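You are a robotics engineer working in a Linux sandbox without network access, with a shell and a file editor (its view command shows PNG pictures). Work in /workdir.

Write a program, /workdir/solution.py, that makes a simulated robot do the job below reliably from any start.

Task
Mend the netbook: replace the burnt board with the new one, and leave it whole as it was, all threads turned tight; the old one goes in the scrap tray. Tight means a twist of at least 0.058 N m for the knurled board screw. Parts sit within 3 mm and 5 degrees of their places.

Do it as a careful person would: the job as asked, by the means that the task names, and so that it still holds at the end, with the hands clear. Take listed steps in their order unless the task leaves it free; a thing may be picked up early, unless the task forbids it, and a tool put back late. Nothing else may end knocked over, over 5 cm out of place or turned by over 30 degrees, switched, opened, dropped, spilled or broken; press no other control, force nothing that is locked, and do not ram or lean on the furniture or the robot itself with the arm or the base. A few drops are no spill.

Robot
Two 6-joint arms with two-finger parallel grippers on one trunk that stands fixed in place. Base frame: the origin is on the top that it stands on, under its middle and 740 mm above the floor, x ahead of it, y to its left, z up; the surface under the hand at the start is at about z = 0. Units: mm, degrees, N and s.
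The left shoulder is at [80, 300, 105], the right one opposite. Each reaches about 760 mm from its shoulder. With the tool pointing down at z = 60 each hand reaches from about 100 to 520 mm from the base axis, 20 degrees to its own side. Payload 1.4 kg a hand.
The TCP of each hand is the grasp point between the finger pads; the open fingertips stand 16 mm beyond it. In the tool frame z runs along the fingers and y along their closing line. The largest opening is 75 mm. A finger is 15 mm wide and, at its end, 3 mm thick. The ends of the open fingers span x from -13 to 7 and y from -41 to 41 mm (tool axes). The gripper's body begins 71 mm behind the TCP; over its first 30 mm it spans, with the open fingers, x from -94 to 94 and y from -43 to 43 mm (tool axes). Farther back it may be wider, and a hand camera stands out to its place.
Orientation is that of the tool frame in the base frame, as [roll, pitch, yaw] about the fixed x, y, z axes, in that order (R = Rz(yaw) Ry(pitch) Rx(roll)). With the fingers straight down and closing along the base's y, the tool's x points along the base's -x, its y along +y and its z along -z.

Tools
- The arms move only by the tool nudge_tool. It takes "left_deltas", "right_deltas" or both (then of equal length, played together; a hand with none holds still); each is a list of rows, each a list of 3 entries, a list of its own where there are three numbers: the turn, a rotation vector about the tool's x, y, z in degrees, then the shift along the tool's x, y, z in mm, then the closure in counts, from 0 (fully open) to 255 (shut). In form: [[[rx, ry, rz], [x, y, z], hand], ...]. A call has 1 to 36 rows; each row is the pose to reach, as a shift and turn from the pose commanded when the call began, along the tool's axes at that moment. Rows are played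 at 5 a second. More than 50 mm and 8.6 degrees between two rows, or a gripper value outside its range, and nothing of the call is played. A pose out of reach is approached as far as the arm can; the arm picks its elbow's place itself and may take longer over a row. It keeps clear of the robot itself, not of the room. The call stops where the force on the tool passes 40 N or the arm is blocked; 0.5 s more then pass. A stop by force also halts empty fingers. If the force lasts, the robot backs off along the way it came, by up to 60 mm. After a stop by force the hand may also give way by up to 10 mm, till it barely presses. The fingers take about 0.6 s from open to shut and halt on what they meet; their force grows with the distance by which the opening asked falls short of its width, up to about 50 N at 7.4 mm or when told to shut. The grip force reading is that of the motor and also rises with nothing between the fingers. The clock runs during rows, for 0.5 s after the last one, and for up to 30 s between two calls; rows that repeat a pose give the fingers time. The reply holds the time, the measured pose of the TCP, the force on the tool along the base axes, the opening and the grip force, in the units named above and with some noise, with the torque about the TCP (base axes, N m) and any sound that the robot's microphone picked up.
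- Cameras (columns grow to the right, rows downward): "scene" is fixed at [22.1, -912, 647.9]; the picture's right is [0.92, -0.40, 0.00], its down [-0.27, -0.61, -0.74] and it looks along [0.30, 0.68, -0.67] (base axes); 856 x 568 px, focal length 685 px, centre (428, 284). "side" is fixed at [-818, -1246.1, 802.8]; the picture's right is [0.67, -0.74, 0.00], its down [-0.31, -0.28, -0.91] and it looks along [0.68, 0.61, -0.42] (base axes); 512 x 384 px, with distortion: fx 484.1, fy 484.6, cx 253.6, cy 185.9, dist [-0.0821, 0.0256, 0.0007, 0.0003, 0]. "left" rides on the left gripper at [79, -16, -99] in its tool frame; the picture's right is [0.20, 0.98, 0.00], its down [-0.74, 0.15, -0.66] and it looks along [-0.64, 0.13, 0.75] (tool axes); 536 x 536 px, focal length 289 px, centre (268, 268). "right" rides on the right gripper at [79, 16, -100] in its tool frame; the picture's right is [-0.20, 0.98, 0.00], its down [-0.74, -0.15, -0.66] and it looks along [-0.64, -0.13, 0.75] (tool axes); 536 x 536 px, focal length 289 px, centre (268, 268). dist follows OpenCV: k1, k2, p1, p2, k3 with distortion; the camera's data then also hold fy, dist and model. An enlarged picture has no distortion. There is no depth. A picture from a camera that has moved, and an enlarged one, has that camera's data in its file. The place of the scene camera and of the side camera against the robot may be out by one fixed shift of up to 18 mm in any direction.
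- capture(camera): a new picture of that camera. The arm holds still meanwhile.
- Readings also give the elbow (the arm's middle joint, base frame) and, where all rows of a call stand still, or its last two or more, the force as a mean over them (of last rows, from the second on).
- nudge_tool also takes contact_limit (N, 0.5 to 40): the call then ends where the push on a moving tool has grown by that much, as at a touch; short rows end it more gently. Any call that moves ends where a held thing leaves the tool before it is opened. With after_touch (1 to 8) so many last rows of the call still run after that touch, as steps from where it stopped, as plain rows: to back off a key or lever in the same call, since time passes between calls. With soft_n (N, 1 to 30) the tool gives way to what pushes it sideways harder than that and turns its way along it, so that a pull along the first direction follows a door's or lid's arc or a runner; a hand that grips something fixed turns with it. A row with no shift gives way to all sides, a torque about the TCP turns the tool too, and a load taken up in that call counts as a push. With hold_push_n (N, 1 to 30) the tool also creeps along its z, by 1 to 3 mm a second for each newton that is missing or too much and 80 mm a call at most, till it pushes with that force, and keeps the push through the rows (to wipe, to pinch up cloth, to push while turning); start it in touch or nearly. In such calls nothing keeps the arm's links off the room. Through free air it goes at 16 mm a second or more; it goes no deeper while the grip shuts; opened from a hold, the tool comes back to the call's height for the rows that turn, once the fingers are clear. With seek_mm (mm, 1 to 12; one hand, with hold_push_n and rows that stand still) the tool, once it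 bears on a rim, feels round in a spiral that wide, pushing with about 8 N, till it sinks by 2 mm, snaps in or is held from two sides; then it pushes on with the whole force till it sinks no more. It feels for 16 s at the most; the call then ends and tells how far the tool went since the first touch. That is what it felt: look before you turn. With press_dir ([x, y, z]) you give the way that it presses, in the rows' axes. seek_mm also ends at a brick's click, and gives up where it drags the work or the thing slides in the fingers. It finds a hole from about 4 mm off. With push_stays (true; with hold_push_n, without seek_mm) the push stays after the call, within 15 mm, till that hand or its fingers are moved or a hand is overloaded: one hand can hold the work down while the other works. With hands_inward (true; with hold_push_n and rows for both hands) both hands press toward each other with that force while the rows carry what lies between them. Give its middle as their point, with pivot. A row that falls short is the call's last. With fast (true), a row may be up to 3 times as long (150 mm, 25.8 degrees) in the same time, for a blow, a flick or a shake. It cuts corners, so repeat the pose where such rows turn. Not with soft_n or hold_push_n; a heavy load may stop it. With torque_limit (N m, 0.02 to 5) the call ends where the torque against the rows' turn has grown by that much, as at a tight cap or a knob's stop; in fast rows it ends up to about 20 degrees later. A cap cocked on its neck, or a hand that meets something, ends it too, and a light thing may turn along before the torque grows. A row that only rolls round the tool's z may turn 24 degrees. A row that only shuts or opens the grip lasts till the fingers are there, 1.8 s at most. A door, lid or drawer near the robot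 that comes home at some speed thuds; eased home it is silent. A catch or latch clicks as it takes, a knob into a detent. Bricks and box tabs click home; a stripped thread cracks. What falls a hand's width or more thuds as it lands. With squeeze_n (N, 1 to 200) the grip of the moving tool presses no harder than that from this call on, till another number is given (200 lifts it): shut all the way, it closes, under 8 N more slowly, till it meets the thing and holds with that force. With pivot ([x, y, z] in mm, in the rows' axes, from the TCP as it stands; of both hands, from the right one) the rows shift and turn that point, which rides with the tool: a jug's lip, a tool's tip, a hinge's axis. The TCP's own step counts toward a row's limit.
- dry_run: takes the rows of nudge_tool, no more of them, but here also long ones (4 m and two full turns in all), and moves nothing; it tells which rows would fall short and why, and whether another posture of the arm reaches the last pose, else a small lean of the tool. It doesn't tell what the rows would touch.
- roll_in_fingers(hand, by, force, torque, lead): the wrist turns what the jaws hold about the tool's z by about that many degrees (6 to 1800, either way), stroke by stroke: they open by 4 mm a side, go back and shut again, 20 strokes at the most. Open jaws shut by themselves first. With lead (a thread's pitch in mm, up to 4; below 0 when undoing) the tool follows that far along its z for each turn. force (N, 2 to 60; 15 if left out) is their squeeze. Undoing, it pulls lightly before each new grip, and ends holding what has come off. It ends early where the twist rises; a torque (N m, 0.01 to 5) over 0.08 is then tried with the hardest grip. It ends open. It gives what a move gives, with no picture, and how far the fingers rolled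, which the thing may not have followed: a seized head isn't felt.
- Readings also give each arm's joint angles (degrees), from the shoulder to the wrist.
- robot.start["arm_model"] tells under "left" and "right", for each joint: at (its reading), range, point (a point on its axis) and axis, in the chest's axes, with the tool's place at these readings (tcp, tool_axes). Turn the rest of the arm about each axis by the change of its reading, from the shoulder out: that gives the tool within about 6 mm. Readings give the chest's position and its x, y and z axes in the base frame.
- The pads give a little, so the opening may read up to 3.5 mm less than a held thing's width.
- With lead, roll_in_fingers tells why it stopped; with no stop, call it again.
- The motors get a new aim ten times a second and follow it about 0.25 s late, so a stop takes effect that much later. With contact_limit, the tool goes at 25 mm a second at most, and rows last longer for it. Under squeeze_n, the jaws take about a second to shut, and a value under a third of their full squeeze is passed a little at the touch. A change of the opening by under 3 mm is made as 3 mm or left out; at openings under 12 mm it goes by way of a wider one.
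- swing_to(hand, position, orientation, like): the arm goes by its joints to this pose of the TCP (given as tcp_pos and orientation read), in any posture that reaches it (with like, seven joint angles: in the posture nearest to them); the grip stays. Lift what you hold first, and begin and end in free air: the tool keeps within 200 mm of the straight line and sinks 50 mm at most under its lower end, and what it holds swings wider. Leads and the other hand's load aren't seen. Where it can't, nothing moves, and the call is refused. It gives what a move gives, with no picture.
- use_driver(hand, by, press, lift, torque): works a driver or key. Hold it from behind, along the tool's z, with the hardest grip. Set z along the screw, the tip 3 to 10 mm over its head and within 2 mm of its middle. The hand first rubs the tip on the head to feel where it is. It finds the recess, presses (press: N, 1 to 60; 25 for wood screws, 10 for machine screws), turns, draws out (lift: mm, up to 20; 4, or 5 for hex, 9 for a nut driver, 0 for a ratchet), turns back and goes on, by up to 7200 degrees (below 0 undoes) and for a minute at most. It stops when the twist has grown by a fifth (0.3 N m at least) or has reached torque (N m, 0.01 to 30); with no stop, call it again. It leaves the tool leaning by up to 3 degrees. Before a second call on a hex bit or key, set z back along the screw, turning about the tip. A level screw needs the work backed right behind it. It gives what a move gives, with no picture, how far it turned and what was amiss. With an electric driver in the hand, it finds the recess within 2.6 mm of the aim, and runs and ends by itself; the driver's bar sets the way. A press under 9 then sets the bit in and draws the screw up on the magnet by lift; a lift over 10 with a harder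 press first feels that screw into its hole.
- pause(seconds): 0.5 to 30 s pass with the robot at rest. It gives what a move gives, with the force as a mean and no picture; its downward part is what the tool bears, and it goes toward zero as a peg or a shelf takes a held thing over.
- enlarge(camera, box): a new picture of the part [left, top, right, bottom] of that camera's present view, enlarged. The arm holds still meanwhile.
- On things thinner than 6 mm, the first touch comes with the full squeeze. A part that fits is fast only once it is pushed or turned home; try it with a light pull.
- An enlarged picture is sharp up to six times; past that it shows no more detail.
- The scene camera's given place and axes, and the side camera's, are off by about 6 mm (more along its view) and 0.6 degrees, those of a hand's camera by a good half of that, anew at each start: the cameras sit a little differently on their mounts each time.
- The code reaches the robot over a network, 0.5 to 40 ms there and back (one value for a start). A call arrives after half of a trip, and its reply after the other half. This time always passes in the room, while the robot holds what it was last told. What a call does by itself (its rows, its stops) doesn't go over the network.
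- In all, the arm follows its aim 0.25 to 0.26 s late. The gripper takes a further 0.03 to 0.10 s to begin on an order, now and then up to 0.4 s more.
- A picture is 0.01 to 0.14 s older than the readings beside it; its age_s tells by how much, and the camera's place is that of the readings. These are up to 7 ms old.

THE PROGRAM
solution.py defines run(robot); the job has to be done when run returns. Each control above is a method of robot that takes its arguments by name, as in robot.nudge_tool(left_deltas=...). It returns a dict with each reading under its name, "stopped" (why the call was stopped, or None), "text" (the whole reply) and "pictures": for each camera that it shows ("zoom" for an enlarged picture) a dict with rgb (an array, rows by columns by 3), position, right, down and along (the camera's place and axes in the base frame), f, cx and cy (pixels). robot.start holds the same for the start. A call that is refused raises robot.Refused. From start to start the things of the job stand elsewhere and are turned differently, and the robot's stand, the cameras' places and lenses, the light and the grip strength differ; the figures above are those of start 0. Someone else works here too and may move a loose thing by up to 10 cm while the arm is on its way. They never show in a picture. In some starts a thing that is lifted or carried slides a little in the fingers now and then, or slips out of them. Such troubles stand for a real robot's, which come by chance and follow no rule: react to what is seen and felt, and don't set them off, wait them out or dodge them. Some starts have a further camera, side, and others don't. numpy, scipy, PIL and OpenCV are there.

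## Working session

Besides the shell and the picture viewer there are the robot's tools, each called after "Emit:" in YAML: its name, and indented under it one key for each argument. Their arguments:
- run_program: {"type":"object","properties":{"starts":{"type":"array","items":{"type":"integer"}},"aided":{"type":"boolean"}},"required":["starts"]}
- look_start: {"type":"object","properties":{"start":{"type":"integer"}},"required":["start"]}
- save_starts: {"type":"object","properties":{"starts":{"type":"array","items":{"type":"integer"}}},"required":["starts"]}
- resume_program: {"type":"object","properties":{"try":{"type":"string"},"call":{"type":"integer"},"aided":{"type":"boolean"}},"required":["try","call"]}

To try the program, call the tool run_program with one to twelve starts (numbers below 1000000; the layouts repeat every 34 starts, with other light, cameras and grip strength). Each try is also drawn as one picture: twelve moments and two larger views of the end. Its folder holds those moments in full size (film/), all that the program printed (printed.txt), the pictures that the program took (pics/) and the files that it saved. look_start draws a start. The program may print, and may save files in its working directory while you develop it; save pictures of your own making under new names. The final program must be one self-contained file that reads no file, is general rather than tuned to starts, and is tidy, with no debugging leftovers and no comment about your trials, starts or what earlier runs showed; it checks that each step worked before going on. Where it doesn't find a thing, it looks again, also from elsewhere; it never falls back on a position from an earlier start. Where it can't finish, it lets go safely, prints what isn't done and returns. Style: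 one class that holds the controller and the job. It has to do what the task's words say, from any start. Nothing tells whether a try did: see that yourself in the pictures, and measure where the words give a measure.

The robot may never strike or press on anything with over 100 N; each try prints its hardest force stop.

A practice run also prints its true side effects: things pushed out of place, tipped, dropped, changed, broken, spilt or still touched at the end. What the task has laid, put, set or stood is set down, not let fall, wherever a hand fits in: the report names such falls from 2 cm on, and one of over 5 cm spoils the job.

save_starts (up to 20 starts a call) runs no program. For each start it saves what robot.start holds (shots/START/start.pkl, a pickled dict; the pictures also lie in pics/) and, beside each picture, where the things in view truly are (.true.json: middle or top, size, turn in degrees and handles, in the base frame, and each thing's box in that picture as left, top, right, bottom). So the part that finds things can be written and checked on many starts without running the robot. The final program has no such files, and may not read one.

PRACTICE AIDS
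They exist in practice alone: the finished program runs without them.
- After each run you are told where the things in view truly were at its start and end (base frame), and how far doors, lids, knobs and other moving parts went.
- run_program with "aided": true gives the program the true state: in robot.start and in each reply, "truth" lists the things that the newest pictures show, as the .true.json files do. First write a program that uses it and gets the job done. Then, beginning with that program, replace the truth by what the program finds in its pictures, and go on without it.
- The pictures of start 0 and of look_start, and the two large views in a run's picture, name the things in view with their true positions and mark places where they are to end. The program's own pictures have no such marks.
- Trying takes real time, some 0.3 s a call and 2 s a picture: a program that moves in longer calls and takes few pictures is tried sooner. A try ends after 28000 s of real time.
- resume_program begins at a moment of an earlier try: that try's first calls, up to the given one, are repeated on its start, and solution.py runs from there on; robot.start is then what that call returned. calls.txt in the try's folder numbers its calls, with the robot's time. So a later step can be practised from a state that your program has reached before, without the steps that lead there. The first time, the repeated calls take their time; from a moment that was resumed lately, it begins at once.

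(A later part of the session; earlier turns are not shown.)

```bash
cd /workdir; wc -l src/*; cat dev/build.sh; cat src/a_geometry.py src/b_models.py
```

```text
   76 src/a_geometry.py
  141 src/b_models.py
  187 src/c_vision.py
  246 src/d_control.py
  159 src/e_looking.py
  169 src/f_handling.py
  180 src/g_screws.py
   98 src/h_job.py
 1256 total
#!/bin/bash
# usage: build.sh [extra dev files...]
cd /workdir; cat src/*.py "$@" > solution.py; python3 -m py_compile solution.py
"""Replace the burnt main board of a netbook, using the right arm and its hand camera.

All poses are 4 x 4 matrices in the bench frame: its origin lies on the table under the middle of
the clamped netbook, x points at the hinges and z up. Lengths are in mm, angles in degrees.
Things are found by fitting their measured outlines to the edges in the hand camera's pictures.
The same pictures show where the hand truly is, which corrects the arm's readings.
"""
from types import SimpleNamespace

import cv2
import numpy as np
from scipy.optimize import least_squares
from scipy.spatial.transform import Rotation

inv = np.linalg.inv
norm = np.linalg.norm


# ---------------------------------------------------------------------------------- geometry

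def rigid(shift=(0, 0, 0), turn=(0, 0, 0)):
    """The pose with this position and this rotation vector."""
    pose = np.eye(4)
    pose[:3, :3] = cv2.Rodrigues(np.radians(np.asarray(turn, float)))[0]
    pose[:3, 3] = shift
    return pose


def flat(x=0, y=0, z=0, yaw=0):
    return rigid((x, y, z), (0, 0, yaw))


def downward(x, y, z, yaw):
    """A tool pose with the fingers down; at yaw 0 the camera looks along +x."""
    return flat(x, y, z, yaw) @ np.diag([-1.0, 1, -1, 1])


def raised(pose, height):
    return flat(z=height) @ pose


def apply(pose, points):
    return np.asarray(points, float) @ pose[:3, :3].T + pose[:3, 3]


def gap(a, b):
    """The shift and the rotation vector that lead from pose b to pose a, in the outer axes."""
    turn = Rotation.from_matrix(a[:3, :3] @ b[:3, :3].T).as_rotvec(degrees=True)
    return np.r_[a[:3, 3] - b[:3, 3], turn]


def moved(pose, step):
    """The pose after a step such as gap() gives."""
    result = rigid(turn=step[3:]) @ pose
    result[:3, 3] = pose[:3, 3] + step[:3]
    return result


def wrap(angle):
    return (angle + 180) % 360 - 180


def yaw_of(pose):
    return np.degrees(np.arctan2(-pose[0, 1], pose[1, 1]))


def tilt_of(pose):
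    return np.degrees(np.arccos(min(1.0, abs(pose[2, 2]))))


def corners(x, y, dx, dy, low, high):
    """The eight corners of an upright block with this middle, size and range of heights."""
    return np.array([(x + i * dx / 2, y + j * dy / 2, z)
                     for i in (-1, 1) for j in (-1, 1) for z in (low, high)])


# ---------------------------------------------------------------------------------- outlines
# An outline has one row for each edge point: place (3), tangent (3), the mix of red, green and
# blue that is higher inside than outside (3), and from which side the edge can be seen (1).

LIGHT, DARK = (0.33, 0.34, 0.33), (-0.33, -0.34, -0.33)
GREEN, ORANGE, OCHRE, RED = (-0.6, 1, -0.4), (1, -0.5, -0.5), (0.6, -1, 0), (0.7, -0.7, 0)
PALE, BLACK, LACQUER = (1, 0, 0), (0, -1, 0), (-0.9, 0.7, -0.4)
ANY, FAR, NEAR = 0, 1, -1


def edge_rows(points, tangents, colour, side):
    count = len(points)
    return np.c_[points, np.broadcast_to(tangents, (count, 3)), np.tile((*colour, side), (count, 1))]


def line(colour, start, end, side=ANY, trim=0.0, spacing=1.5):
    start, end = np.array(start, float), np.array(end, float)
    length = norm(end - start)
    count = max(2, int((length - 2 * trim) / spacing))
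    along = trim + (np.arange(count) + 0.5) * (length - 2 * trim) / count
    tangent = (end - start) / length
    return edge_rows(start + along[:, None] * tangent, tangent, colour, side)


def rectangle(colour, x, y, dx, dy, z, side=ANY, trim=0.3, spacing=1.5, omit=()):
    """A level rectangle; omit names sides to leave out, such as '+x'."""
    ring = [(x + i * dx / 2, y + j * dy / 2, z) for i, j in ((1, -1), (1, 1), (-1, 1), (-1, -1), (1, -1))]
    return np.vstack([line(colour, a, b, side, trim, spacing)
                      for a, b, name in zip(ring, ring[1:], ('+x', '+y', '-x', '-y')) if name not in omit])


def circle(colour, x, y, radius, z, side=ANY, spacing=1.5):
    angles = np.linspace(0, 2 * np.pi, max(12, int(2 * np.pi * radius / spacing)), endpoint=False)
    cos, sin = np.cos(angles), np.sin(angles)
    return edge_rows(np.c_[x + radius * cos, y + radius * sin, z + 0 * cos], np.c_[-sin, cos, 0 * cos],
                     colour, side)


def block(colour, x, y, dx, dy, low, high, **options):
    """The silhouette of an upright block: the far edges of its top, the near ones of its foot."""
    return np.vstack([rectangle(colour, x, y, dx, dy, high, FAR, **options),
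                      rectangle(colour, x, y, dx, dy, low, NEAR, **options)])


def path(colour, points, **options):
    return np.vstack([line(colour, a, b, **options) for a, b in zip(points, points[1:])])


def placed(pose, outline):
    return np.c_[apply(pose, outline[:, :3]), outline[:, 3:6] @ pose[:3, :3].T, outline[:, 6:]]


# The silhouette of a finger in the tool frame, with y counted outward from its pad.
FINGER = np.array([(7.1, 19.77, -43.02), (6.76, 7.63, -13.39), (6.54, 2.92, 13.61), (7.27, 1.65, 13.3),
                   (6.16, -0.04, 13.71), (-4.27, 0, 13.87), (-16.72, 0.03, 0.2), (-42.3, 1.81, -27.64)])
FINGER_ROOT = np.array([(-70, 4, -60), (7, 4, -75), (7, 32, -75), (7, 28, -58)])
# The outermost points of the hand: its fingertips, the back of its body, and its camera.
HAND = np.array([(0, -41, 15), (0, 41, 15), (-94, -43, -71), (-94, 43, -71), (100, -5, -90), (100, 37, -90)])


def finger(points, sign, opening):
    return points * (1, sign, 1) + (0, sign * opening / 2, 0)


def fingers_outline(opening):
    return np.vstack([path(DARK, finger(FINGER, sign, opening)[::sign]) for sign in (-1, 1)])


def pinch(x, y, z, yaw, lean=0):
    """The tool's pose with its fingertips at this point; a lean lowers the camera's side."""
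    return (downward(x, y, z + 4 * abs(np.sin(np.radians(lean))), yaw) @ rigid(turn=(0, -lean, 0))
            @ rigid((-0.7, 0, -14.6)))


# ------------------------------------------------------------------------------------ things
# A thing has its origin in the middle of its underside, a screw in the middle of its head's top.
# face: the height of most of its outline. grain: how coarse that outline is. solids: blocks that
# enclose it. seat: its pose in the netbook. grips: places and yaws of the fingertips, and the width
# there. push: the force that seats it.

SCREW_HOLES = [(-30, 52, 1.6), (37, 52, 1.6), (-30, -52, 1.6)]
RACK_HOLES = [(0, y, 12) for y in (-30, 0, 30)]
HEAD, SHANK, PITCH, TURNS, TIGHT = 11.7, 6.0, 0.5, 6.0, 0.058

BOARD = dict(
    seat=flat(35, 48, 15), face=1.6, push=0,
    grips=[(8, 13, 3.6, -90, 12), (8, 8, 3.6, 90, 12), (8, 14, 3.6, 0, 40), (8, 14, 3.6, 180, 40)],
    outline=np.vstack(
        [rectangle(LACQUER, 0, 0, 96, 126, 1.6, trim=4, spacing=2.5),
         block(BLACK, 8, 14, 12, 40, 1.6, 12.3, trim=1), rectangle(PALE, 8, 14, 4.1, 34.1, 12.65, spacing=3),
         block(PALE, 42, -18, 12, 16, 1.6, 7.4, omit=['+x'])]
        + [block(PALE, 41, y, 14, 14, 1.6, 7.9, omit=['+x']) for y in (6, 26)]
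        + [rectangle(PALE, -24.5, y, 6.9, 6.6, 4.4) for y in (11.9, 20.9, 29.9)]
        + [rectangle(ORANGE, x, y, 11.2, 11.2, 1.7) for x, y, _ in SCREW_HOLES]),
    solids=[corners(0, 0, 96, 126, 0, 1.6), corners(8, 14, 12, 40, 0, 12.6), corners(41, 4, 14, 60, 0, 8)])
COOLER = dict(
    seat=flat(45, -62, 12), face=14, push=30, grips=[(1, 0, 3.5, 0, 52), (1, 0, 3.5, 180, 52)],
    outline=np.vstack(
        [rectangle(LIGHT, 0, 0, 52.2, 52.2, 14, trim=9), circle(DARK, 0, 0, 17.25, 14),
         circle(LIGHT, 0, 0, 7.85, 13), rectangle(ORANGE, 0, 78, 28.1, 28.1, 8.65),
         rectangle(LIGHT, 0, 78, 34, 10, 9.7)]
        + [rectangle(LIGHT, x, -33.3, 11.2, 10.4, 7.05, trim=2.5, omit=['+y']) for x in (-20, 20)]),
    solids=[corners(5, 0, 64, 52, 0, 15), corners(0, -33, 52, 11, 6, 7), corners(0, 78, 34, 28, 6, 13),
            corners(16, 45, 38, 40, 9, 16)])
BATTERY = dict(
    seat=flat(-55, 10, 10), face=16.3, push=30, grips=[(0, -1, 8, -90, 48), (0, -9, 8, 90, 48)],
    outline=np.vstack(
        [rectangle(LIGHT, -10.77, -14.05, 10.2, 73, 16.2), rectangle(LIGHT, 45.8, 18, 5.6, 18.1, 14.5, spacing=0.7)]),
    solids=[corners(0, 0, 48, 160, 0, 16.4), corners(36, 18, 26, 20, 5, 15)])
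SCREW = dict(
    face=0, undone=0.0, solids=[corners(0, 0, 10, 10, -HEAD, 0)],
    outline=np.vstack([placed(flat(yaw=yaw), path(DARK, [(0.5, -0.5, 0), (2.5, -0.5, 0), (2.5, 0.5, 0), (0.5, 0.5, 0)],
                                                  trim=0.15, spacing=0.25)) for yaw in (0, 90, 180, 270)]))
RACK = dict(
    face=10, solids=[corners(0, 0, 32, 90, 0, 12)],
    outline=np.vstack([block(OCHRE, 0, 0, 32.2, 90.2, 0, 12, trim=4)]
                      + [circle(DARK, x, y, 2.05, z, spacing=0.5) for x, y, z in RACK_HOLES]))
TRAY = dict(
    face=16, grain=2.5, solids=[corners(0, 0, 141, 167, 0, 26)],
    outline=np.vstack([rectangle(RED, 0, 0, 140.5, 166.8, 24.6, trim=12, spacing=3),
                       rectangle(RED, 0, 0, 135, 160, 1, NEAR, trim=12, spacing=6)]))
GUIDE = np.array([(27.7, 83.5), (14.55, 83.5), (14.55, 80.35), (24.55, 80.35), (24.55, 70.35), (27.7, 70.35),
                  (27.7, 83.5)])
CASE = np.vstack(
    [rectangle(GREEN, -8, -80, 21.9, 79.8, 11.7), rectangle(LIGHT, -7.95, -83.9, 18.1, 50.1, 12.2),
     rectangle(LIGHT, 1.07, 0, 175.95, 256, 10.35, FAR, trim=3, spacing=4, omit=['+y']),
     rectangle(DARK, 1.1, 0, 182, 261.8, 15.3, FAR, trim=3, spacing=4, omit=['-y', '+y'])]
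    + [path(DARK, [(x, y, z) for x, y in (GUIDE * (i, j) + (-54.75, 9.85))[::i * j]], side=side, trim=0.5)
       for i in (-1, 1) for j in (-1, 1) for z, side in ((14.75, FAR), (10.45, NEAR))]
    + [block(DARK, -72, y, 22, 28, 11.4, 14.15, trim=1.5, omit=['-x', outer]) for y, outer in ((-110, '-y'), (110, '+y'))]
    + [circle(LIGHT, -71.75, y, 8, 15.45) for y in (-109.7, 109.7)]
    + [rectangle(ORANGE, x, y, 19.8, 22, 18.7, FAR, trim=1.5, omit=[inner])
       for x in (-55, 55) for y, inner in ((-136.8, '+y'), (136.8, '-y'))]
    + [line(ORANGE, (x - 8 * j, 125.8 * j, 18.4), (x + 8 * j, 125.8 * j, 18.4), spacing=0.5)
       for x in (-55, 55) for j in (-1, 1)])
NETBOOK = np.vstack([CASE] + [placed(part['seat'], part['outline']) for part in (BOARD, COOLER, BATTERY)])


def thing(name, model, seated=False):
    return SimpleNamespace(name=name, seated=seated, pose=model['seat'] if seated else None, **{'grain': 1, **model})
```

```bash
cd /workdir; cat src/c_vision.py
```

```text
# ------------------------------------------------------------------------------------ vision

def make_view(picture, camera):
    """A picture with its gradients, its camera's pose and a mask of what is hidden in it."""
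    image = cv2.GaussianBlur(np.asarray(picture['rgb'], np.float32), (0, 0), 0.7)
    return SimpleNamespace(
        image=image, camera=camera, f=picture['f'], centre=np.array([picture['cx'], picture['cy']]) - 0.5,
        du=cv2.Scharr(image, -1, 1, 0) / 32, dv=cv2.Scharr(image, -1, 0, 1) / 32,
        hidden=np.zeros(image.shape[:2], np.uint8))


def project(view, points):
    """The pixels and the depths of points."""
    local = apply(inv(view.camera), points)
    depth = np.maximum(local[..., 2], 1.0)
    return view.centre + view.f * local[..., :2] / depth[..., None], depth


def sample(image, pixels, outside=0):
    grid = np.clip(pixels, -9999, 9999).astype(np.float32).reshape(len(pixels), -1, 2)
    values = cv2.remap(image, grid, None, cv2.INTER_LINEAR, borderValue=(outside,) * 4)
    return values.reshape(pixels.shape[:-1] + image.shape[2:])


def hide(view, points, margin=1.0):
    """Mask the hull of these points, and a margin in mm round it."""
    pixels, depth = project(view, points)
    hull = cv2.convexHull(np.clip(pixels, -9999, 9999).round().astype(np.int32))
    cv2.fillConvexPoly(view.hidden, hull, 255)
    cv2.polylines(view.hidden, [hull], True, 255, max(1, int(2 * margin * view.f / max(depth.max(), 50))))


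def behind(view, things):
    """A copy of the view in which these things hide what lies behind them."""
    copy = SimpleNamespace(**vars(view))
    copy.hidden = view.hidden.copy()
    for item in things:
        for solid in item.solids:
            hide(copy, apply(item.pose, solid))
    return copy


def in_sight(view, outline, pose):
    """The rows of an outline that can be seen, with their pixels, outward normals and pixels per mm."""
    points, tangents = apply(pose, outline[:, :3]), outline[:, 3:6] @ pose[:3, :3].T
    pixels, depth = project(view, points)
    along = project(view, points + 0.1 * tangents)[0] - pixels
    normals = along[:, ::-1] * (-1, 1) / (norm(along, axis=1, keepdims=True) + 1e-9)
    away = np.sum(np.cross(tangents, pose[:3, 2]) * (points - view.camera[:3, 3]), axis=1)
    seen = (depth > 20) & (away * outline[:, 9] >= 0) & (sample(view.hidden, pixels, 255) == 0)
    return outline[seen], pixels[seen], normals[seen], view.f / depth[seen]


def edge_offsets(view, colours, pixels, normals, reach):
    """How many pixels along each normal the best fitting edge lies, and whether there is one."""
    steps = np.arange(-np.ceil(reach.max()) - 1, np.ceil(reach.max()) + 1.1, 0.5)
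    probes = pixels[:, None] + steps[:, None] * normals[:, None]
    du, dv = (np.einsum('nsc,nc->ns', sample(g, probes), colours) for g in (view.du, view.dv))
    across = -(du * normals[:, :1] + dv * normals[:, 1:])
    askew = np.abs(du * normals[:, 1:] - dv * normals[:, :1])
    faint = 1.2 + 0.015 * sample(view.image, probes).mean(axis=2)
    peak = ((across >= np.roll(across, 1, 1)) & (across >= np.roll(across, -1, 1)) & (across > faint)
            & (askew < 0.6 * across) & (np.abs(steps) <= reach[:, None]) & (sample(view.hidden, probes, 255) == 0))
    merit = np.where(peak, np.sqrt(np.abs(across)) * (1 - 0.5 * (steps / reach[:, None]) ** 2), 0)
    rows, best = np.arange(len(pixels)), np.clip(merit.argmax(axis=1), 2, len(steps) - 3)
    before, at, after = (across[rows, best + k] for k in (-2, 0, 2))
    fraction = np.clip(0.5 * (before - after) / np.minimum(before - 2 * at + after, -1e-6), -0.7, 0.7)
    return steps[best] + fraction, peak.any(axis=1)


def fit(view, outline, guess, slack, reach, pivot=None, detail=0.8, shift=(0, 0)):
    """Fit an outline to the picture, starting from a guess of its pose, moved by the shift.

    slack is how far the guess may be off (mm and degrees, or all six) about the pivot, reach how
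    far an edge is sought at first, and detail how far at last. A seventh unknown is the glare that
    widens what is bright. The result has the pose, the count of points that lie on an edge, and
    their share of those in sight.
    """
    pivot = guess[:3, 3] if pivot is None else pivot
    prior = np.diag(np.r_[np.repeat(slack, 6 // len(slack)), 0.15] ** -2)
    result = SimpleNamespace(pose=flat(*shift) @ guess, count=0, share=0.0)
    step = np.r_[shift, np.zeros(5)]
    for span in [*np.geomspace(reach, detail, 2 + int(2.5 * np.log(reach / detail))), detail]:
        rows, pixels, normals, scale = in_sight(view, outline, result.pose)
        if len(rows) < 8:
            result.count, result.share = 0, 0.0
            break
        offsets, found = edge_offsets(view, rows[:, 6:9], pixels, normals, np.maximum(span * scale, 1.5))
        edges = pixels + offsets[:, None] * normals
        fuzz = np.maximum(detail / 3.2, 0.5 / scale)
        glare = rows[:, 6:9].sum(axis=1) / scale
        for _ in range(3):
            points = apply(result.pose, rows[:, :3])
            pixels = project(view, points)[0]
            miss = np.sum((edges - pixels) * normals, axis=1) / scale - glare * step[6]
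            pull = np.c_[normals, -np.sum(normals * (pixels - view.centre), axis=1) / view.f] @ view.camera[:3, :3].T
            slope = np.c_[pull, np.radians(np.cross(points - pivot - step[:3], pull)), glare]
            spread = np.maximum(fuzz, span / 3)
            weight = found / (spread * (1 + (miss / spread) ** 2)) ** 2
            information = prior + slope.T @ (slope * weight[:, None])
            step += np.linalg.solve(information, slope.T @ (weight * miss) - prior @ step)
            result.pose = rigid(pivot + step[:3], step[3:6]) @ rigid(-pivot) @ guess
        result.count = int(np.sum(found & (np.abs(miss) < 1.6 * fuzz)))
        result.share = result.count / len(rows)
    return result


def best_fit(view, outline, guess, slack, reach, pivot=None, detail=0.8):
    """Fit an outline from several starts round the guess, unless nearly all of it lies on edges at once."""
    best = fit(view, outline, guess, slack, reach, pivot, detail)
    for x, y, scale in ((1, 0, 1), (-1, 0, 1), (0, 1, 1), (0, -1, 1), (0, 0, 2.5)):
        if best.share < 0.95:
            found = fit(view, outline, guess, np.multiply(slack, scale), reach * scale, pivot, detail,
                        (x * reach, y * reach))
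            if found.count > 1.06 * best.count:
                best = found
    return best


def top_view(view, height, middle, radius, cell):
    """The picture as seen from above at this height (rows: x, columns: y), and where it is valid."""
    axis = np.arange(-radius, radius + cell / 2, cell)
    grid = np.stack(np.broadcast_arrays(middle[0] + axis[:, None], middle[1] + axis, height), axis=-1)
    pixels, depth = project(view, grid)
    return sample(view.image, pixels), (depth > 20) & (sample(view.hidden, pixels, 255) == 0)


def candidates(view, outline, z, face, middle, radius, yaws, count=3, cell=2.0):
    """The level poses at height z whose outline best matches the picture, seen from above."""
    pad = int(norm(outline[:, :2], axis=1).max() / cell) + 2
    size = 2 * int(radius / cell) + 1
    image, valid = top_view(view, z + face, middle, (size // 2 + pad) * cell, cell)
    valid = cv2.erode(valid.astype(np.uint8), np.ones((5, 5), np.uint8))
    image = cv2.GaussianBlur(image, (0, 0), 0.7)
    outline = outline[::max(1, len(outline) // 160)]
    colours, colour_of = np.unique(outline[:, 6:9], axis=0, return_inverse=True)
    maps = []
    for colour in colours:
        channel = image @ colour.astype(np.float32)
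        dx, dy = cv2.Scharr(channel, -1, 0, 1) / 32, cv2.Scharr(channel, -1, 1, 0) / 32
        strength = np.hypot(dx, dy)
        strength = valid * np.clip(strength / (2 + 0.04 * image.mean(axis=2)) - 0.3, 0, 1)
        heading = np.arctan2(-dx, dy)
        for k in range(16):
            match = strength * np.maximum(np.cos(heading - k * np.pi / 8), 0) ** 6
            match = cv2.GaussianBlur(cv2.dilate(match.astype(np.float32), np.ones((3, 3))), (0, 0), 0.8)
            maps.append(match - 0.7 * cv2.blur(match, (15, 15)))
    peaks = []
    for yaw in yaws:
        turned = placed(flat(yaw=yaw), outline)
        starts = np.round(turned[:, :2] / cell).astype(int) + pad
        headings = np.round(np.arctan2(turned[:, 4], turned[:, 3]) * 8 / np.pi).astype(int) % 16
        score = np.zeros((size, size), np.float32)
        for (i, j), k in zip(starts, 16 * colour_of.ravel() + headings):
            score += maps[k][i:i + size, j:j + size]
        for _ in range(2):
            i, j = np.unravel_index(score.argmax(), score.shape)
            peaks.append((score[i, j], middle[0] + (i - size // 2) * cell, middle[1] + (j - size // 2) * cell, yaw))
            score[max(0, i - 6):i + 7, max(0, j - 6):j + 7] = 0
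    poses = []
    for _, x, y, yaw in sorted(peaks, reverse=True):
        if len(poses) < count and all(norm(gap(flat(x, y, z, yaw), other)) > 13 for other in poses):
            poses.append(flat(x, y, z, yaw))
    return poses


def tint(colours):
    """Green against red and against blue, which a shadow hardly changes."""
    levels = np.log(colours + 8)
    return levels[..., 1:2] - levels[..., ::2]


def tint_at(view, points):
    """The typical tint at these points; not a number where they are out of sight."""
    pixels = project(view, points)[0]
    pixels = pixels[sample(view.hidden, pixels, 255) == 0]
    return np.median(tint(sample(view.image, pixels)), axis=0) if len(pixels) > 15 else np.full(2, np.nan)


def find_cross(view, guess, radius):
    """The pose of a screw's head near this one, from the cross in its top, or None."""
    local = SimpleNamespace(**{**vars(view), 'camera': inv(guess) @ view.camera})
    fits = [fit(local, SCREW['outline'], pose, (0.4, 0.4, 0.4, 0.01, 0.01, 10), 0.45, detail=0.25)
            for pose in candidates(local, SCREW['outline'], 0, 0, (0, 0), radius, range(-45, 45, 6), 2, 0.18)]
    best = max(fits, key=lambda found: found.count)
    return guess @ best.pose if best.count > 0.6 * len(SCREW['outline']) else None
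```

```bash
cd /workdir; cat src/d_control.py src/e_looking.py
```

```text
# ----------------------------------------------------------------------------- robot and job

MOVING_JOINTS = [0, 1, 3, 4, 5, 6]
WIDEST = 75.0
CRUISE = 64.0
STROKE = 225.0
MAP_RADIUS, MAP_CELL = 480, 4
BESIDE = (0, 4.2)
SEARCH = [(0, 0), (0, 0), (0.9, 0), (-0.9, 0), (0, 0.9), (0, -0.9), (1.8, 0), (-1.8, 0)]


class NetbookRepair:
    """The controller of the right arm, and the job."""

    def __init__(self, robot):
        self.robot = robot
        start = robot.start
        model = start['arm_model']['right']
        chest = rigid(start['chest position'])
        chest[:3, :3] = Rotation.from_matrix(np.transpose(start['chest axes'])).as_matrix()
        axes = np.array(model['axis'])[MOVING_JOINTS] @ chest[:3, :3].T
        self.axes = axes / norm(axes, axis=1, keepdims=True)
        self.anchors = apply(chest, model['point'])[MOVING_JOINTS]
        self.ranges = np.array(model['range'])[MOVING_JOINTS]
        self.home_joints = np.array(model['at'])[MOVING_JOINTS]
        self.home = chest @ self.frame(model['tcp'], model['tool_axes'])
        self.take(start)
        self.command = self.read
        self.opening = WIDEST
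        picture = start['pictures']['right']
        self.lens = {key: picture[key] for key in ('f', 'cx', 'cy')}
        self.mount = inv(self.read) @ self.frame(picture['position'],
                                                 [picture[key] for key in ('right', 'down', 'along')])
        self.base = np.eye(4)
        self.offsets = np.zeros(6)
        self.play = np.zeros(6)
        self.sag = np.zeros(6)
        self.samples = []
        self.table_tint = None
        self.map_middle = None
        self.bare = np.zeros((2 * MAP_RADIUS // MAP_CELL + 1,) * 2, bool)
        self.battery, self.cooler = thing('battery', BATTERY, True), thing('cooler', COOLER, True)
        self.burnt, self.new = thing('burnt board', BOARD, True), thing('new board', BOARD)
        self.parts = [self.battery, self.cooler, self.burnt, self.new]
        self.rack, self.tray = thing('screw rack', RACK), thing('scrap tray', TRAY)
        self.screws = [thing('screw %d' % number, SCREW) for number in (1, 2, 3)]
        self.load, self.grip, self.held_width = None, None, 0

    # ------------------------------------------------------------------------ kinematics

    @staticmethod
    def frame(position, axes):
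        return rigid(position, Rotation.from_matrix(np.transpose(axes)).as_rotvec(degrees=True))

    def chain(self, joints):
        """The tool's pose in the base frame at these joint angles, and its change per degree of each."""
        pose, axes, anchors = np.eye(4), [], []
        for axis, anchor, angle in zip(self.axes, self.anchors, joints - self.home_joints):
            axes.append(pose[:3, :3] @ axis)
            anchors.append(apply(pose, anchor))
            pose = pose @ rigid(anchor, axis * angle) @ rigid(-anchor)
        pose = pose @ self.home
        return pose, np.c_[np.radians(np.cross(axes, pose[:3, 3] - anchors)), axes].T

    def solve(self, pose, seed=None):
        """The joint angles for a tool pose in the base frame, or None where the arm is too short."""
        if seed is None:
            x, y, _ = apply(pose @ inv(self.home), self.anchors[5]) - self.anchors[0]
            swing = np.degrees(np.arctan2(y, x))
            seed = (swing, 20, 90, 70, 90, wrap(swing - yaw_of(pose)))
        joints = np.array(seed, float)
        for _ in range(30):
            reached, slope = self.chain(joints)
            miss = gap(pose, reached)
            if norm(miss) < 1e-3:
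                return joints
            step = np.linalg.solve(slope.T @ slope + 1e-5 * np.eye(6), slope.T @ miss)
            joints += step / max(1, np.abs(step).max() / 20)
        return None

    def joints_for(self, target, seed=None):
        """The readings of the joints at which the hand truly has this pose, or None."""
        joints = self.solve(inv(self.base) @ target, seed)
        return None if joints is None else joints - self.offsets - self.play

    def freedom(self, target):
        """How many degrees the joint that is nearest to its end has left at this pose."""
        joints = self.joints_for(target)
        if joints is None:
            return -90.0
        return min(np.min(joints - self.ranges[:, 0]), np.min(self.ranges[:, 1] - joints), joints[2] - 25)

    @property
    def hand(self):
        """The true pose of the tool."""
        return self.base @ self.chain(self.joints + self.offsets + self.play)[0]

    @property
    def shoulder(self):
        return apply(self.base, self.anchors[0])[:2]

    def bearing(self, point):
        x, y = point[:2] - self.shoulder
        return np.degrees(np.arctan2(y, x))

    def learn(self, hand):
        """Take in that the tool truly has this pose: refit the joints' zeros and the robot's place."""
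        if all(norm(self.joints - joints) > 6 for joints, _ in self.samples):
            self.samples.append((self.joints, hand))
            trust = np.array([2, 2, 3, 6, 6, 6.0])
            prior = np.c_[np.diag([1, 1, 0.7, 0.3, 0.5, 0.5]), np.zeros((6, 4))]
            for _ in range(3):
                slopes, misses = [prior], [-prior[:, :6] @ self.offsets]
                for joints, seen in self.samples:
                    pose, slope = self.chain(joints + self.offsets)
                    slopes.append(trust[:, None] * np.c_[slope, np.eye(6, 3), slope[:, 0]])
                    misses.append(trust * gap(inv(self.base) @ seen, pose))
                step = np.linalg.lstsq(np.vstack(slopes), np.concatenate(misses), rcond=None)[0]
                self.offsets = self.offsets + step[:6]
                self.base = (self.base @ rigid(self.anchors[0] + step[6:9], self.axes[0] * step[9])
                             @ rigid(-self.anchors[0]))
        self.settle(hand)

    def settle(self, hand):
        """Put what the arm's model doesn't explain of this true pose down to the play in its gears."""
        joints = self.solve(inv(self.base) @ hand, self.joints)
        if joints is not None:
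            self.play = joints - self.joints - self.offsets

    # ---------------------------------------------------------------------------- motion

    def take(self, reply):
        self.reply = reply
        turn = Rotation.from_euler('xyz', reply['right_orientation'], degrees=True).as_rotvec(degrees=True)
        self.read = rigid(reply['right_tcp_pos'], turn)
        angles = np.array(reply['right_joint angles'])[MOVING_JOINTS]
        joints = self.solve(self.read, angles)
        self.joints = angles if joints is None else joints
        self.width = reply['right_width']
        self.upthrust = reply['right_contact_force'][2]

    def rows(self, poses):
        """The rows that lead through these poses of the readings' frame."""
        closure = int(round(255 * (1 - self.opening / WIDEST)))
        steps = [gap(inv(self.command) @ pose, np.eye(4)).round(3).tolist() for pose in poses]
        return [[step[3:], step[:3], closure] for step in steps]

    def send(self, poses, **limits):
        """Play these poses. A lost load is an error, and so is a stop unless a torque limit asks for it."""
        for first in range(0, len(poses), 36):
            batch = poses[first:first + 36]
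            self.take(self.robot.nudge_tool(right_deltas=self.rows(batch), **limits))
            stop = self.reply['stopped']
            if 'out of reach' in self.reply['text'] and norm(gap(batch[-1], self.read)) > 12:
                stop = stop or 'a pose is out of reach'
            self.command = self.read if stop else batch[-1]
            if self.load:
                self.load.pose = self.hand @ self.grip
                if self.width < self.held_width - 3:
                    lost, self.load = self.load, None
                    raise RuntimeError('the %s slipped out of the fingers' % lost.name)
            if stop and 'torque_limit' not in limits:
                raise RuntimeError(stop)

    @property
    def lag(self):
        """By how much each joint trails its command."""
        joints = self.solve(self.command, self.joints)
        return self.sag if joints is None else joints - self.joints

    @staticmethod
    def straight(start, end, stride):
        step = gap(end, start)
        count = int(max(norm(step[:3]) / stride, norm(step[3:]) / 7)) + 1
        return [moved(start, step * k / count) for k in range(1, count + 1)]

    def aim_for(self, target, lead=0):
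        """The pose to command so that the hand truly gets to the target."""
        joints = self.joints_for(target)
        if joints is None:
            raise RuntimeError('a pose is out of reach')
        return self.chain(np.clip(joints + self.sag + lead, *self.ranges.T))[0]

    def move(self, target, stride=10.0):
        """Go in a straight line, at most a stride in each row."""
        self.send(self.straight(self.command, self.aim_for(target), stride))

    def creep(self, target):
        """Make a small correction, leading each joint by what its friction holds it back."""
        needed = self.solve(self.aim_for(target), self.joints) - self.sag - self.joints
        drag = self.lag - self.sag
        lead = np.where(drag * needed > 0, drag, 0.55 * drag)
        self.send(self.straight(self.command, self.aim_for(target, np.clip(lead, -1.5, 1.5)), 12))

    def drawn_in(self, pose):
        """A commanded pose, pulled back until hand and load are clear of the leaflet behind the netbook."""
        points = np.vstack([HAND] + ([apply(self.grip, np.vstack(self.load.solids))] if self.load else []))
        x, _, z = apply(self.base @ pose, points).T
        return inv(self.base) @ flat(min(0, 105 - np.max(x - 0.35 * z))) @ self.base @ pose

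    def route(self, target):
        """The poses that lead up to a safe height, over by the joints, and down to the target."""
        up = raised(self.chain(self.joints + self.sag)[0], max(0, CRUISE - self.hand[2, 3]))
        over = self.aim_for(raised(target, max(0, CRUISE - target[2, 3])))
        first, last = self.solve(up), self.solve(over)
        turn = np.abs(last - first)
        count = int(max(turn[0] / 5, turn[1:5].max() / 6, abs(np.dot(last - first, [1, 0, 0, 0, 0, -1])) / 6.5)) + 1
        swing = [self.chain(joints)[0] for joints in np.linspace(first, last, count + 1)]
        if self.samples and norm(gap(over, up)[:2]) > 110:
            swing = [self.drawn_in(pose) for pose in swing]
        poses = self.straight(self.command, up, 12)
        for pose, stride in [(pose, 40) for pose in swing] + [(over, 25), (self.aim_for(target), 12)]:
            if norm(gap(pose, poses[-1])) > 0.01:
                poses += self.straight(poses[-1], pose, stride)
        return poses

    def clears_body(self, target):
        """Whether the arm gets to the target without meeting the robot; close to it, the robot is asked."""
        x, y, _ = apply(inv(self.base), target[:3, 3]) - self.anchors[0]
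        if np.hypot(x, y) > 270 and (x > 130 or y < 0):
            return True
        return 'fall short' not in self.robot.dry_run(right_deltas=self.rows(self.route(target)[::-3][::-1]))['text']

    def travel(self, target):
        self.play = np.zeros(6)
        poses = self.route(target)
        self.send(poses + poses[-1:])
        self.sag += 0.15 * (self.lag - self.sag)

    def press(self, push, depth):
        """Go straight down, by depth at the most, until the tool pushes this hard. Tells whether a catch took."""
        floor, idle = self.hand[2, 3] - depth, np.clip(self.upthrust, 0, 4) + 1
        while (self.upthrust < idle + push and self.hand[2, 3] > floor
               and self.read[2, 3] - self.command[2, 3] < 5 + push):
            self.send([raised(self.command, -1.5)])
            if any(sound in (self.reply.get('heard') or '') for sound in ('snap', 'click')):
                return True
        return False

    def relax(self):
        self.send(self.straight(self.command, self.chain(self.joints + self.sag)[0], 10))

    def fingers(self, opening, **limits):
        self.opening = opening
        self.send([self.command], **limits)

    # --------------------------------------------------------------------------- looking

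    def look(self, at=None, zoom=1.0):
        """A picture from the hand, whole or enlarged round a point, with the gripper masked."""
        hand = self.hand
        if at is None:
            picture = self.robot.capture(camera='right')['pictures']['right']
        else:
            half = np.array([self.lens['cx'], self.lens['cy']])
            local = apply(inv(hand @ self.mount), at)
            middle = np.clip(half + self.lens['f'] * local[:2] / local[2], half / zoom, 2 * half - half / zoom)
            box = np.r_[middle - half / zoom, middle + half / zoom].round().astype(int).tolist()
            picture = self.robot.enlarge(camera='right', box=box)['pictures']['zoom']
        view = make_view(picture, hand @ self.mount)
        for sign in (-1, 1):
            for part in (FINGER[1:7], np.vstack([FINGER[[0, 1, 6, 7]], FINGER_ROOT])):
                hide(view, apply(hand, finger(part, sign, self.width)))
        hide(view, apply(hand, corners(-43, 0, 104, 130, -95, -69)))
        return view

    def look_at(self, x, y, turn=0, distance=110):
        """Go to where this place on the table is in plain view, and take a picture; None if out of reach."""
        for lean in (0, 10, -10, 20, -20, 30, 40):
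            pose = (downward(x, y, 0, self.bearing((x, y)) + turn) @ rigid(turn=(0, -lean, 0))
                    @ rigid((-10, 0, -distance)))
            if self.freedom(pose) > 3 and pose[0, 3] < (100 if lean < 30 else 170) and self.clears_body(pose):
                self.travel(pose)
                if self.opening < WIDEST and not self.load:
                    self.fingers(WIDEST)
                view = self.look()
                self.update_map(view)
                return view
        return None

    def calibrate_camera(self):
        """Find how the camera sits on the hand, from the outline of the open fingers."""
        view = self.look(apply(self.hand, (0, 0, -10)), 1.6)
        view.camera = self.mount
        view.hidden[:] = 0
        outline, _, normals, _ = in_sight(view, fingers_outline(self.width), np.eye(4))
        shade = cv2.GaussianBlur(np.log(view.image.mean(axis=2) + 10), (0, 0), 2)
        shifts = np.mgrid[-15:15.1:1.5, -9:9.1:1.5, -15:15.1:1.5].reshape(3, -1).T
        pixels = project(view, outline[:, :3] + shifts[:, None])[0]
        contrast = sample(shade, pixels + 5 * normals) - sample(shade, pixels - 5 * normals)
        shift = shifts[np.clip(contrast, -0.5, 0.5).mean(axis=1).argmax()]
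        found = fit(view, fingers_outline(self.width), rigid(shift), (10, 0.4), 3, self.mount[:3, 3])
        if found.share > 0.8:
            self.mount = inv(found.pose) @ self.mount
        return found.share > 0.8

    def take_bearings(self, view, landmark=None, slack=(1.5, 0.7), reach=4):
        """Correct the hand's pose, and the view's, by the netbook or by another thing."""
        if landmark:
            outline = placed(landmark.pose, landmark.outline)
        else:
            seated = [part for part in self.parts if part.seated]
            outline = np.vstack([in_sight(behind(view, seated), CASE, np.eye(4))[0]]
                                + [placed(part.pose, part.outline) for part in seated])
        found = best_fit(view, outline, np.eye(4), slack, reach, self.hand[:3, 3])
        hand = inv(found.pose) @ self.hand
        if found.share < (0.75 if landmark else 0.5) or found.count < 40 or norm(gap(hand, self.hand)) > 3 * reach:
            raise RuntimeError('the %s is not seen where it should be' % (landmark.name if landmark else 'netbook'))
        (self.learn if found.count > 350 else self.settle)(hand)
        view.camera = self.hand @ self.mount

    def refit(self, view, item):
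        """Correct the pose of a thing that is near where it was last seen."""
        found = best_fit(view, item.outline, item.pose, (2 * item.grain, 1.5), 4 * item.grain, detail=0.8 * item.grain)
        if found.share < 0.55 or found.count < 30:
            raise RuntimeError('the %s is not where it was last seen' % item.name)
        item.pose = found.pose

    def observe(self, item=None, landmark=None):
        """Take a picture, and correct by it the poses of the hand, of its load and of this thing."""
        view = self.look(apply(landmark.pose, (0, 0, landmark.face)), 2.3) if landmark else self.look()
        view = behind(view, [screw for screw in self.screws if screw.pose is not None])
        if self.load:
            if hasattr(self.load, 'seat'):
                self.refit(view, self.load)
                self.grip = inv(self.hand) @ self.load.pose
            view = behind(view, [self.load])
        if landmark or np.all(np.abs(self.hand[:2, 3]) < (90, 130)):
            self.take_bearings(view, landmark)
        if self.load:
            self.load.pose = self.hand @ self.grip
        if item:
            self.refit(view, item)
        return view

    def spot(self, view, item, middle):
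        """Seek a thing anywhere near this middle in the picture. Tells whether it is there."""
        cell, detail = 2 * item.grain, 0.8 * item.grain
        if hasattr(item, 'seat'):
            heights, yaws, slack = (0, 11, 22), range(-180, 180, 4), (6, 5)
        else:
            heights, yaws, slack = (0,), range(-90, 90, 4), (8, 8, 0.7, 0.3, 0.3, 6)
        guesses = [pose for z in heights
                   for pose in candidates(view, item.outline, z, item.face, middle, 220, yaws, 2 * cell, cell)]
        fits = [fit(view, item.outline, pose, slack, 4 + 2 * cell, detail=detail)
                for pose in guesses + [item.pose] * (item.pose is not None)]
        fits = [best_fit(view, item.outline, found.pose, slack, 2 * cell, detail=detail)
                for found in fits if found.share > 0.25]
        for found in sorted(fits, key=lambda found: -found.count):
            if (found.share > 0.6 and found.count > 0.25 * len(item.outline) and -12 < found.pose[2, 3] < 40
                    and self.looks_like(view, item, found.pose)):
                item.pose = found.pose
                return True
        return False

    def looks_like(self, view, item, pose):
        """The tray is red, and round its three power chips the burnt board is brown, the new one green."""
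        if item is self.tray:
            against_red, against_blue = tint_at(view, apply(pose, rectangle(RED, 0, 0, 124, 150, 14)[:, :3]))
            return against_red < -0.5 and against_blue < 0.4
        if item is self.new or item is self.burnt:
            green = tint_at(view, apply(pose, [(x, y, 1.6) for x in (-33, -16) for y in range(15, 28)]))[0]
            return green > 0.25 if item is self.new else green < 0.25
        return True

    def lookouts(self):
        """Places all round the arm from which the whole work area is seen, the near ones first."""
        polar = [(310, -105), (280, -70), (400, -50), (230, 25), (250, 65), (390, 50), (430, 30), (520, 42),
                 (300, -10), (410, -80), (200, -45), (520, -35), (520, 60)]
        return [self.shoulder + radius * flat(yaw=angle)[:2, 0] for radius, angle in polar]

    def find(self, item):
        """Look for a thing where it was last seen, then everywhere, and end with it in plain view."""
        for turn in (0, 50, -50):
            for place in ([] if item.pose is None else [item.pose[:2, 3]]) + self.lookouts():
                view = self.look_at(*place, turn)
                if view and self.spot(view, item, place):
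                    if norm(item.pose[:2, 3] - place) < 50:
                        return
                    view = self.look_at(*item.pose[:2, 3], turn)
                    if not view or self.spot(view, item, item.pose[:2, 3]):
                        return
        raise RuntimeError('the %s is nowhere to be seen' % item.name)

    def update_map(self, view):
        """Note where the picture shows bare table."""
        image, valid = top_view(view, 0, self.map_middle, MAP_RADIUS, MAP_CELL)
        bare = valid & (norm(tint(image) - self.table_tint, axis=2) < 0.2)
        cells = np.moveaxis(np.indices(bare.shape), 0, 2) * MAP_CELL - MAP_RADIUS + self.map_middle
        slant = norm(cells - view.camera[:2, 3], axis=2) / view.camera[2, 3]
        self.bare = np.where(valid & (slant < 0.7), bare, self.bare | bare & (slant < 1.6))

    def room_for(self, part, poses):
        """How far from anything else the points of the part would lie at each of these poses."""
        bare = cv2.medianBlur(self.bare.astype(np.uint8), 3)
        for item in self.parts + [self.rack, self.tray]:
            if item is not part and item.pose is not None:
                cells = (apply(item.pose, np.vstack(item.solids))[:, :2] - self.map_middle + MAP_RADIUS) / MAP_CELL
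                cv2.fillConvexPoly(bare, cv2.convexHull(cells[:, ::-1].round().astype(np.int32)), 0)
        room = MAP_CELL * cv2.distanceTransform(bare, cv2.DIST_L2, 5)
        points = np.vstack([np.mgrid[low[0]:high[0]:5j, low[1]:high[1]:8j, 0:1].reshape(3, -1).T
                            for low, high in (solid[[0, -1]] for solid in part.solids)])
        cells = (np.array([apply(pose, points)[:, :2] for pose in poses]) - self.map_middle + MAP_RADIUS) / MAP_CELL
        return sample(room, cells[..., ::-1])
```

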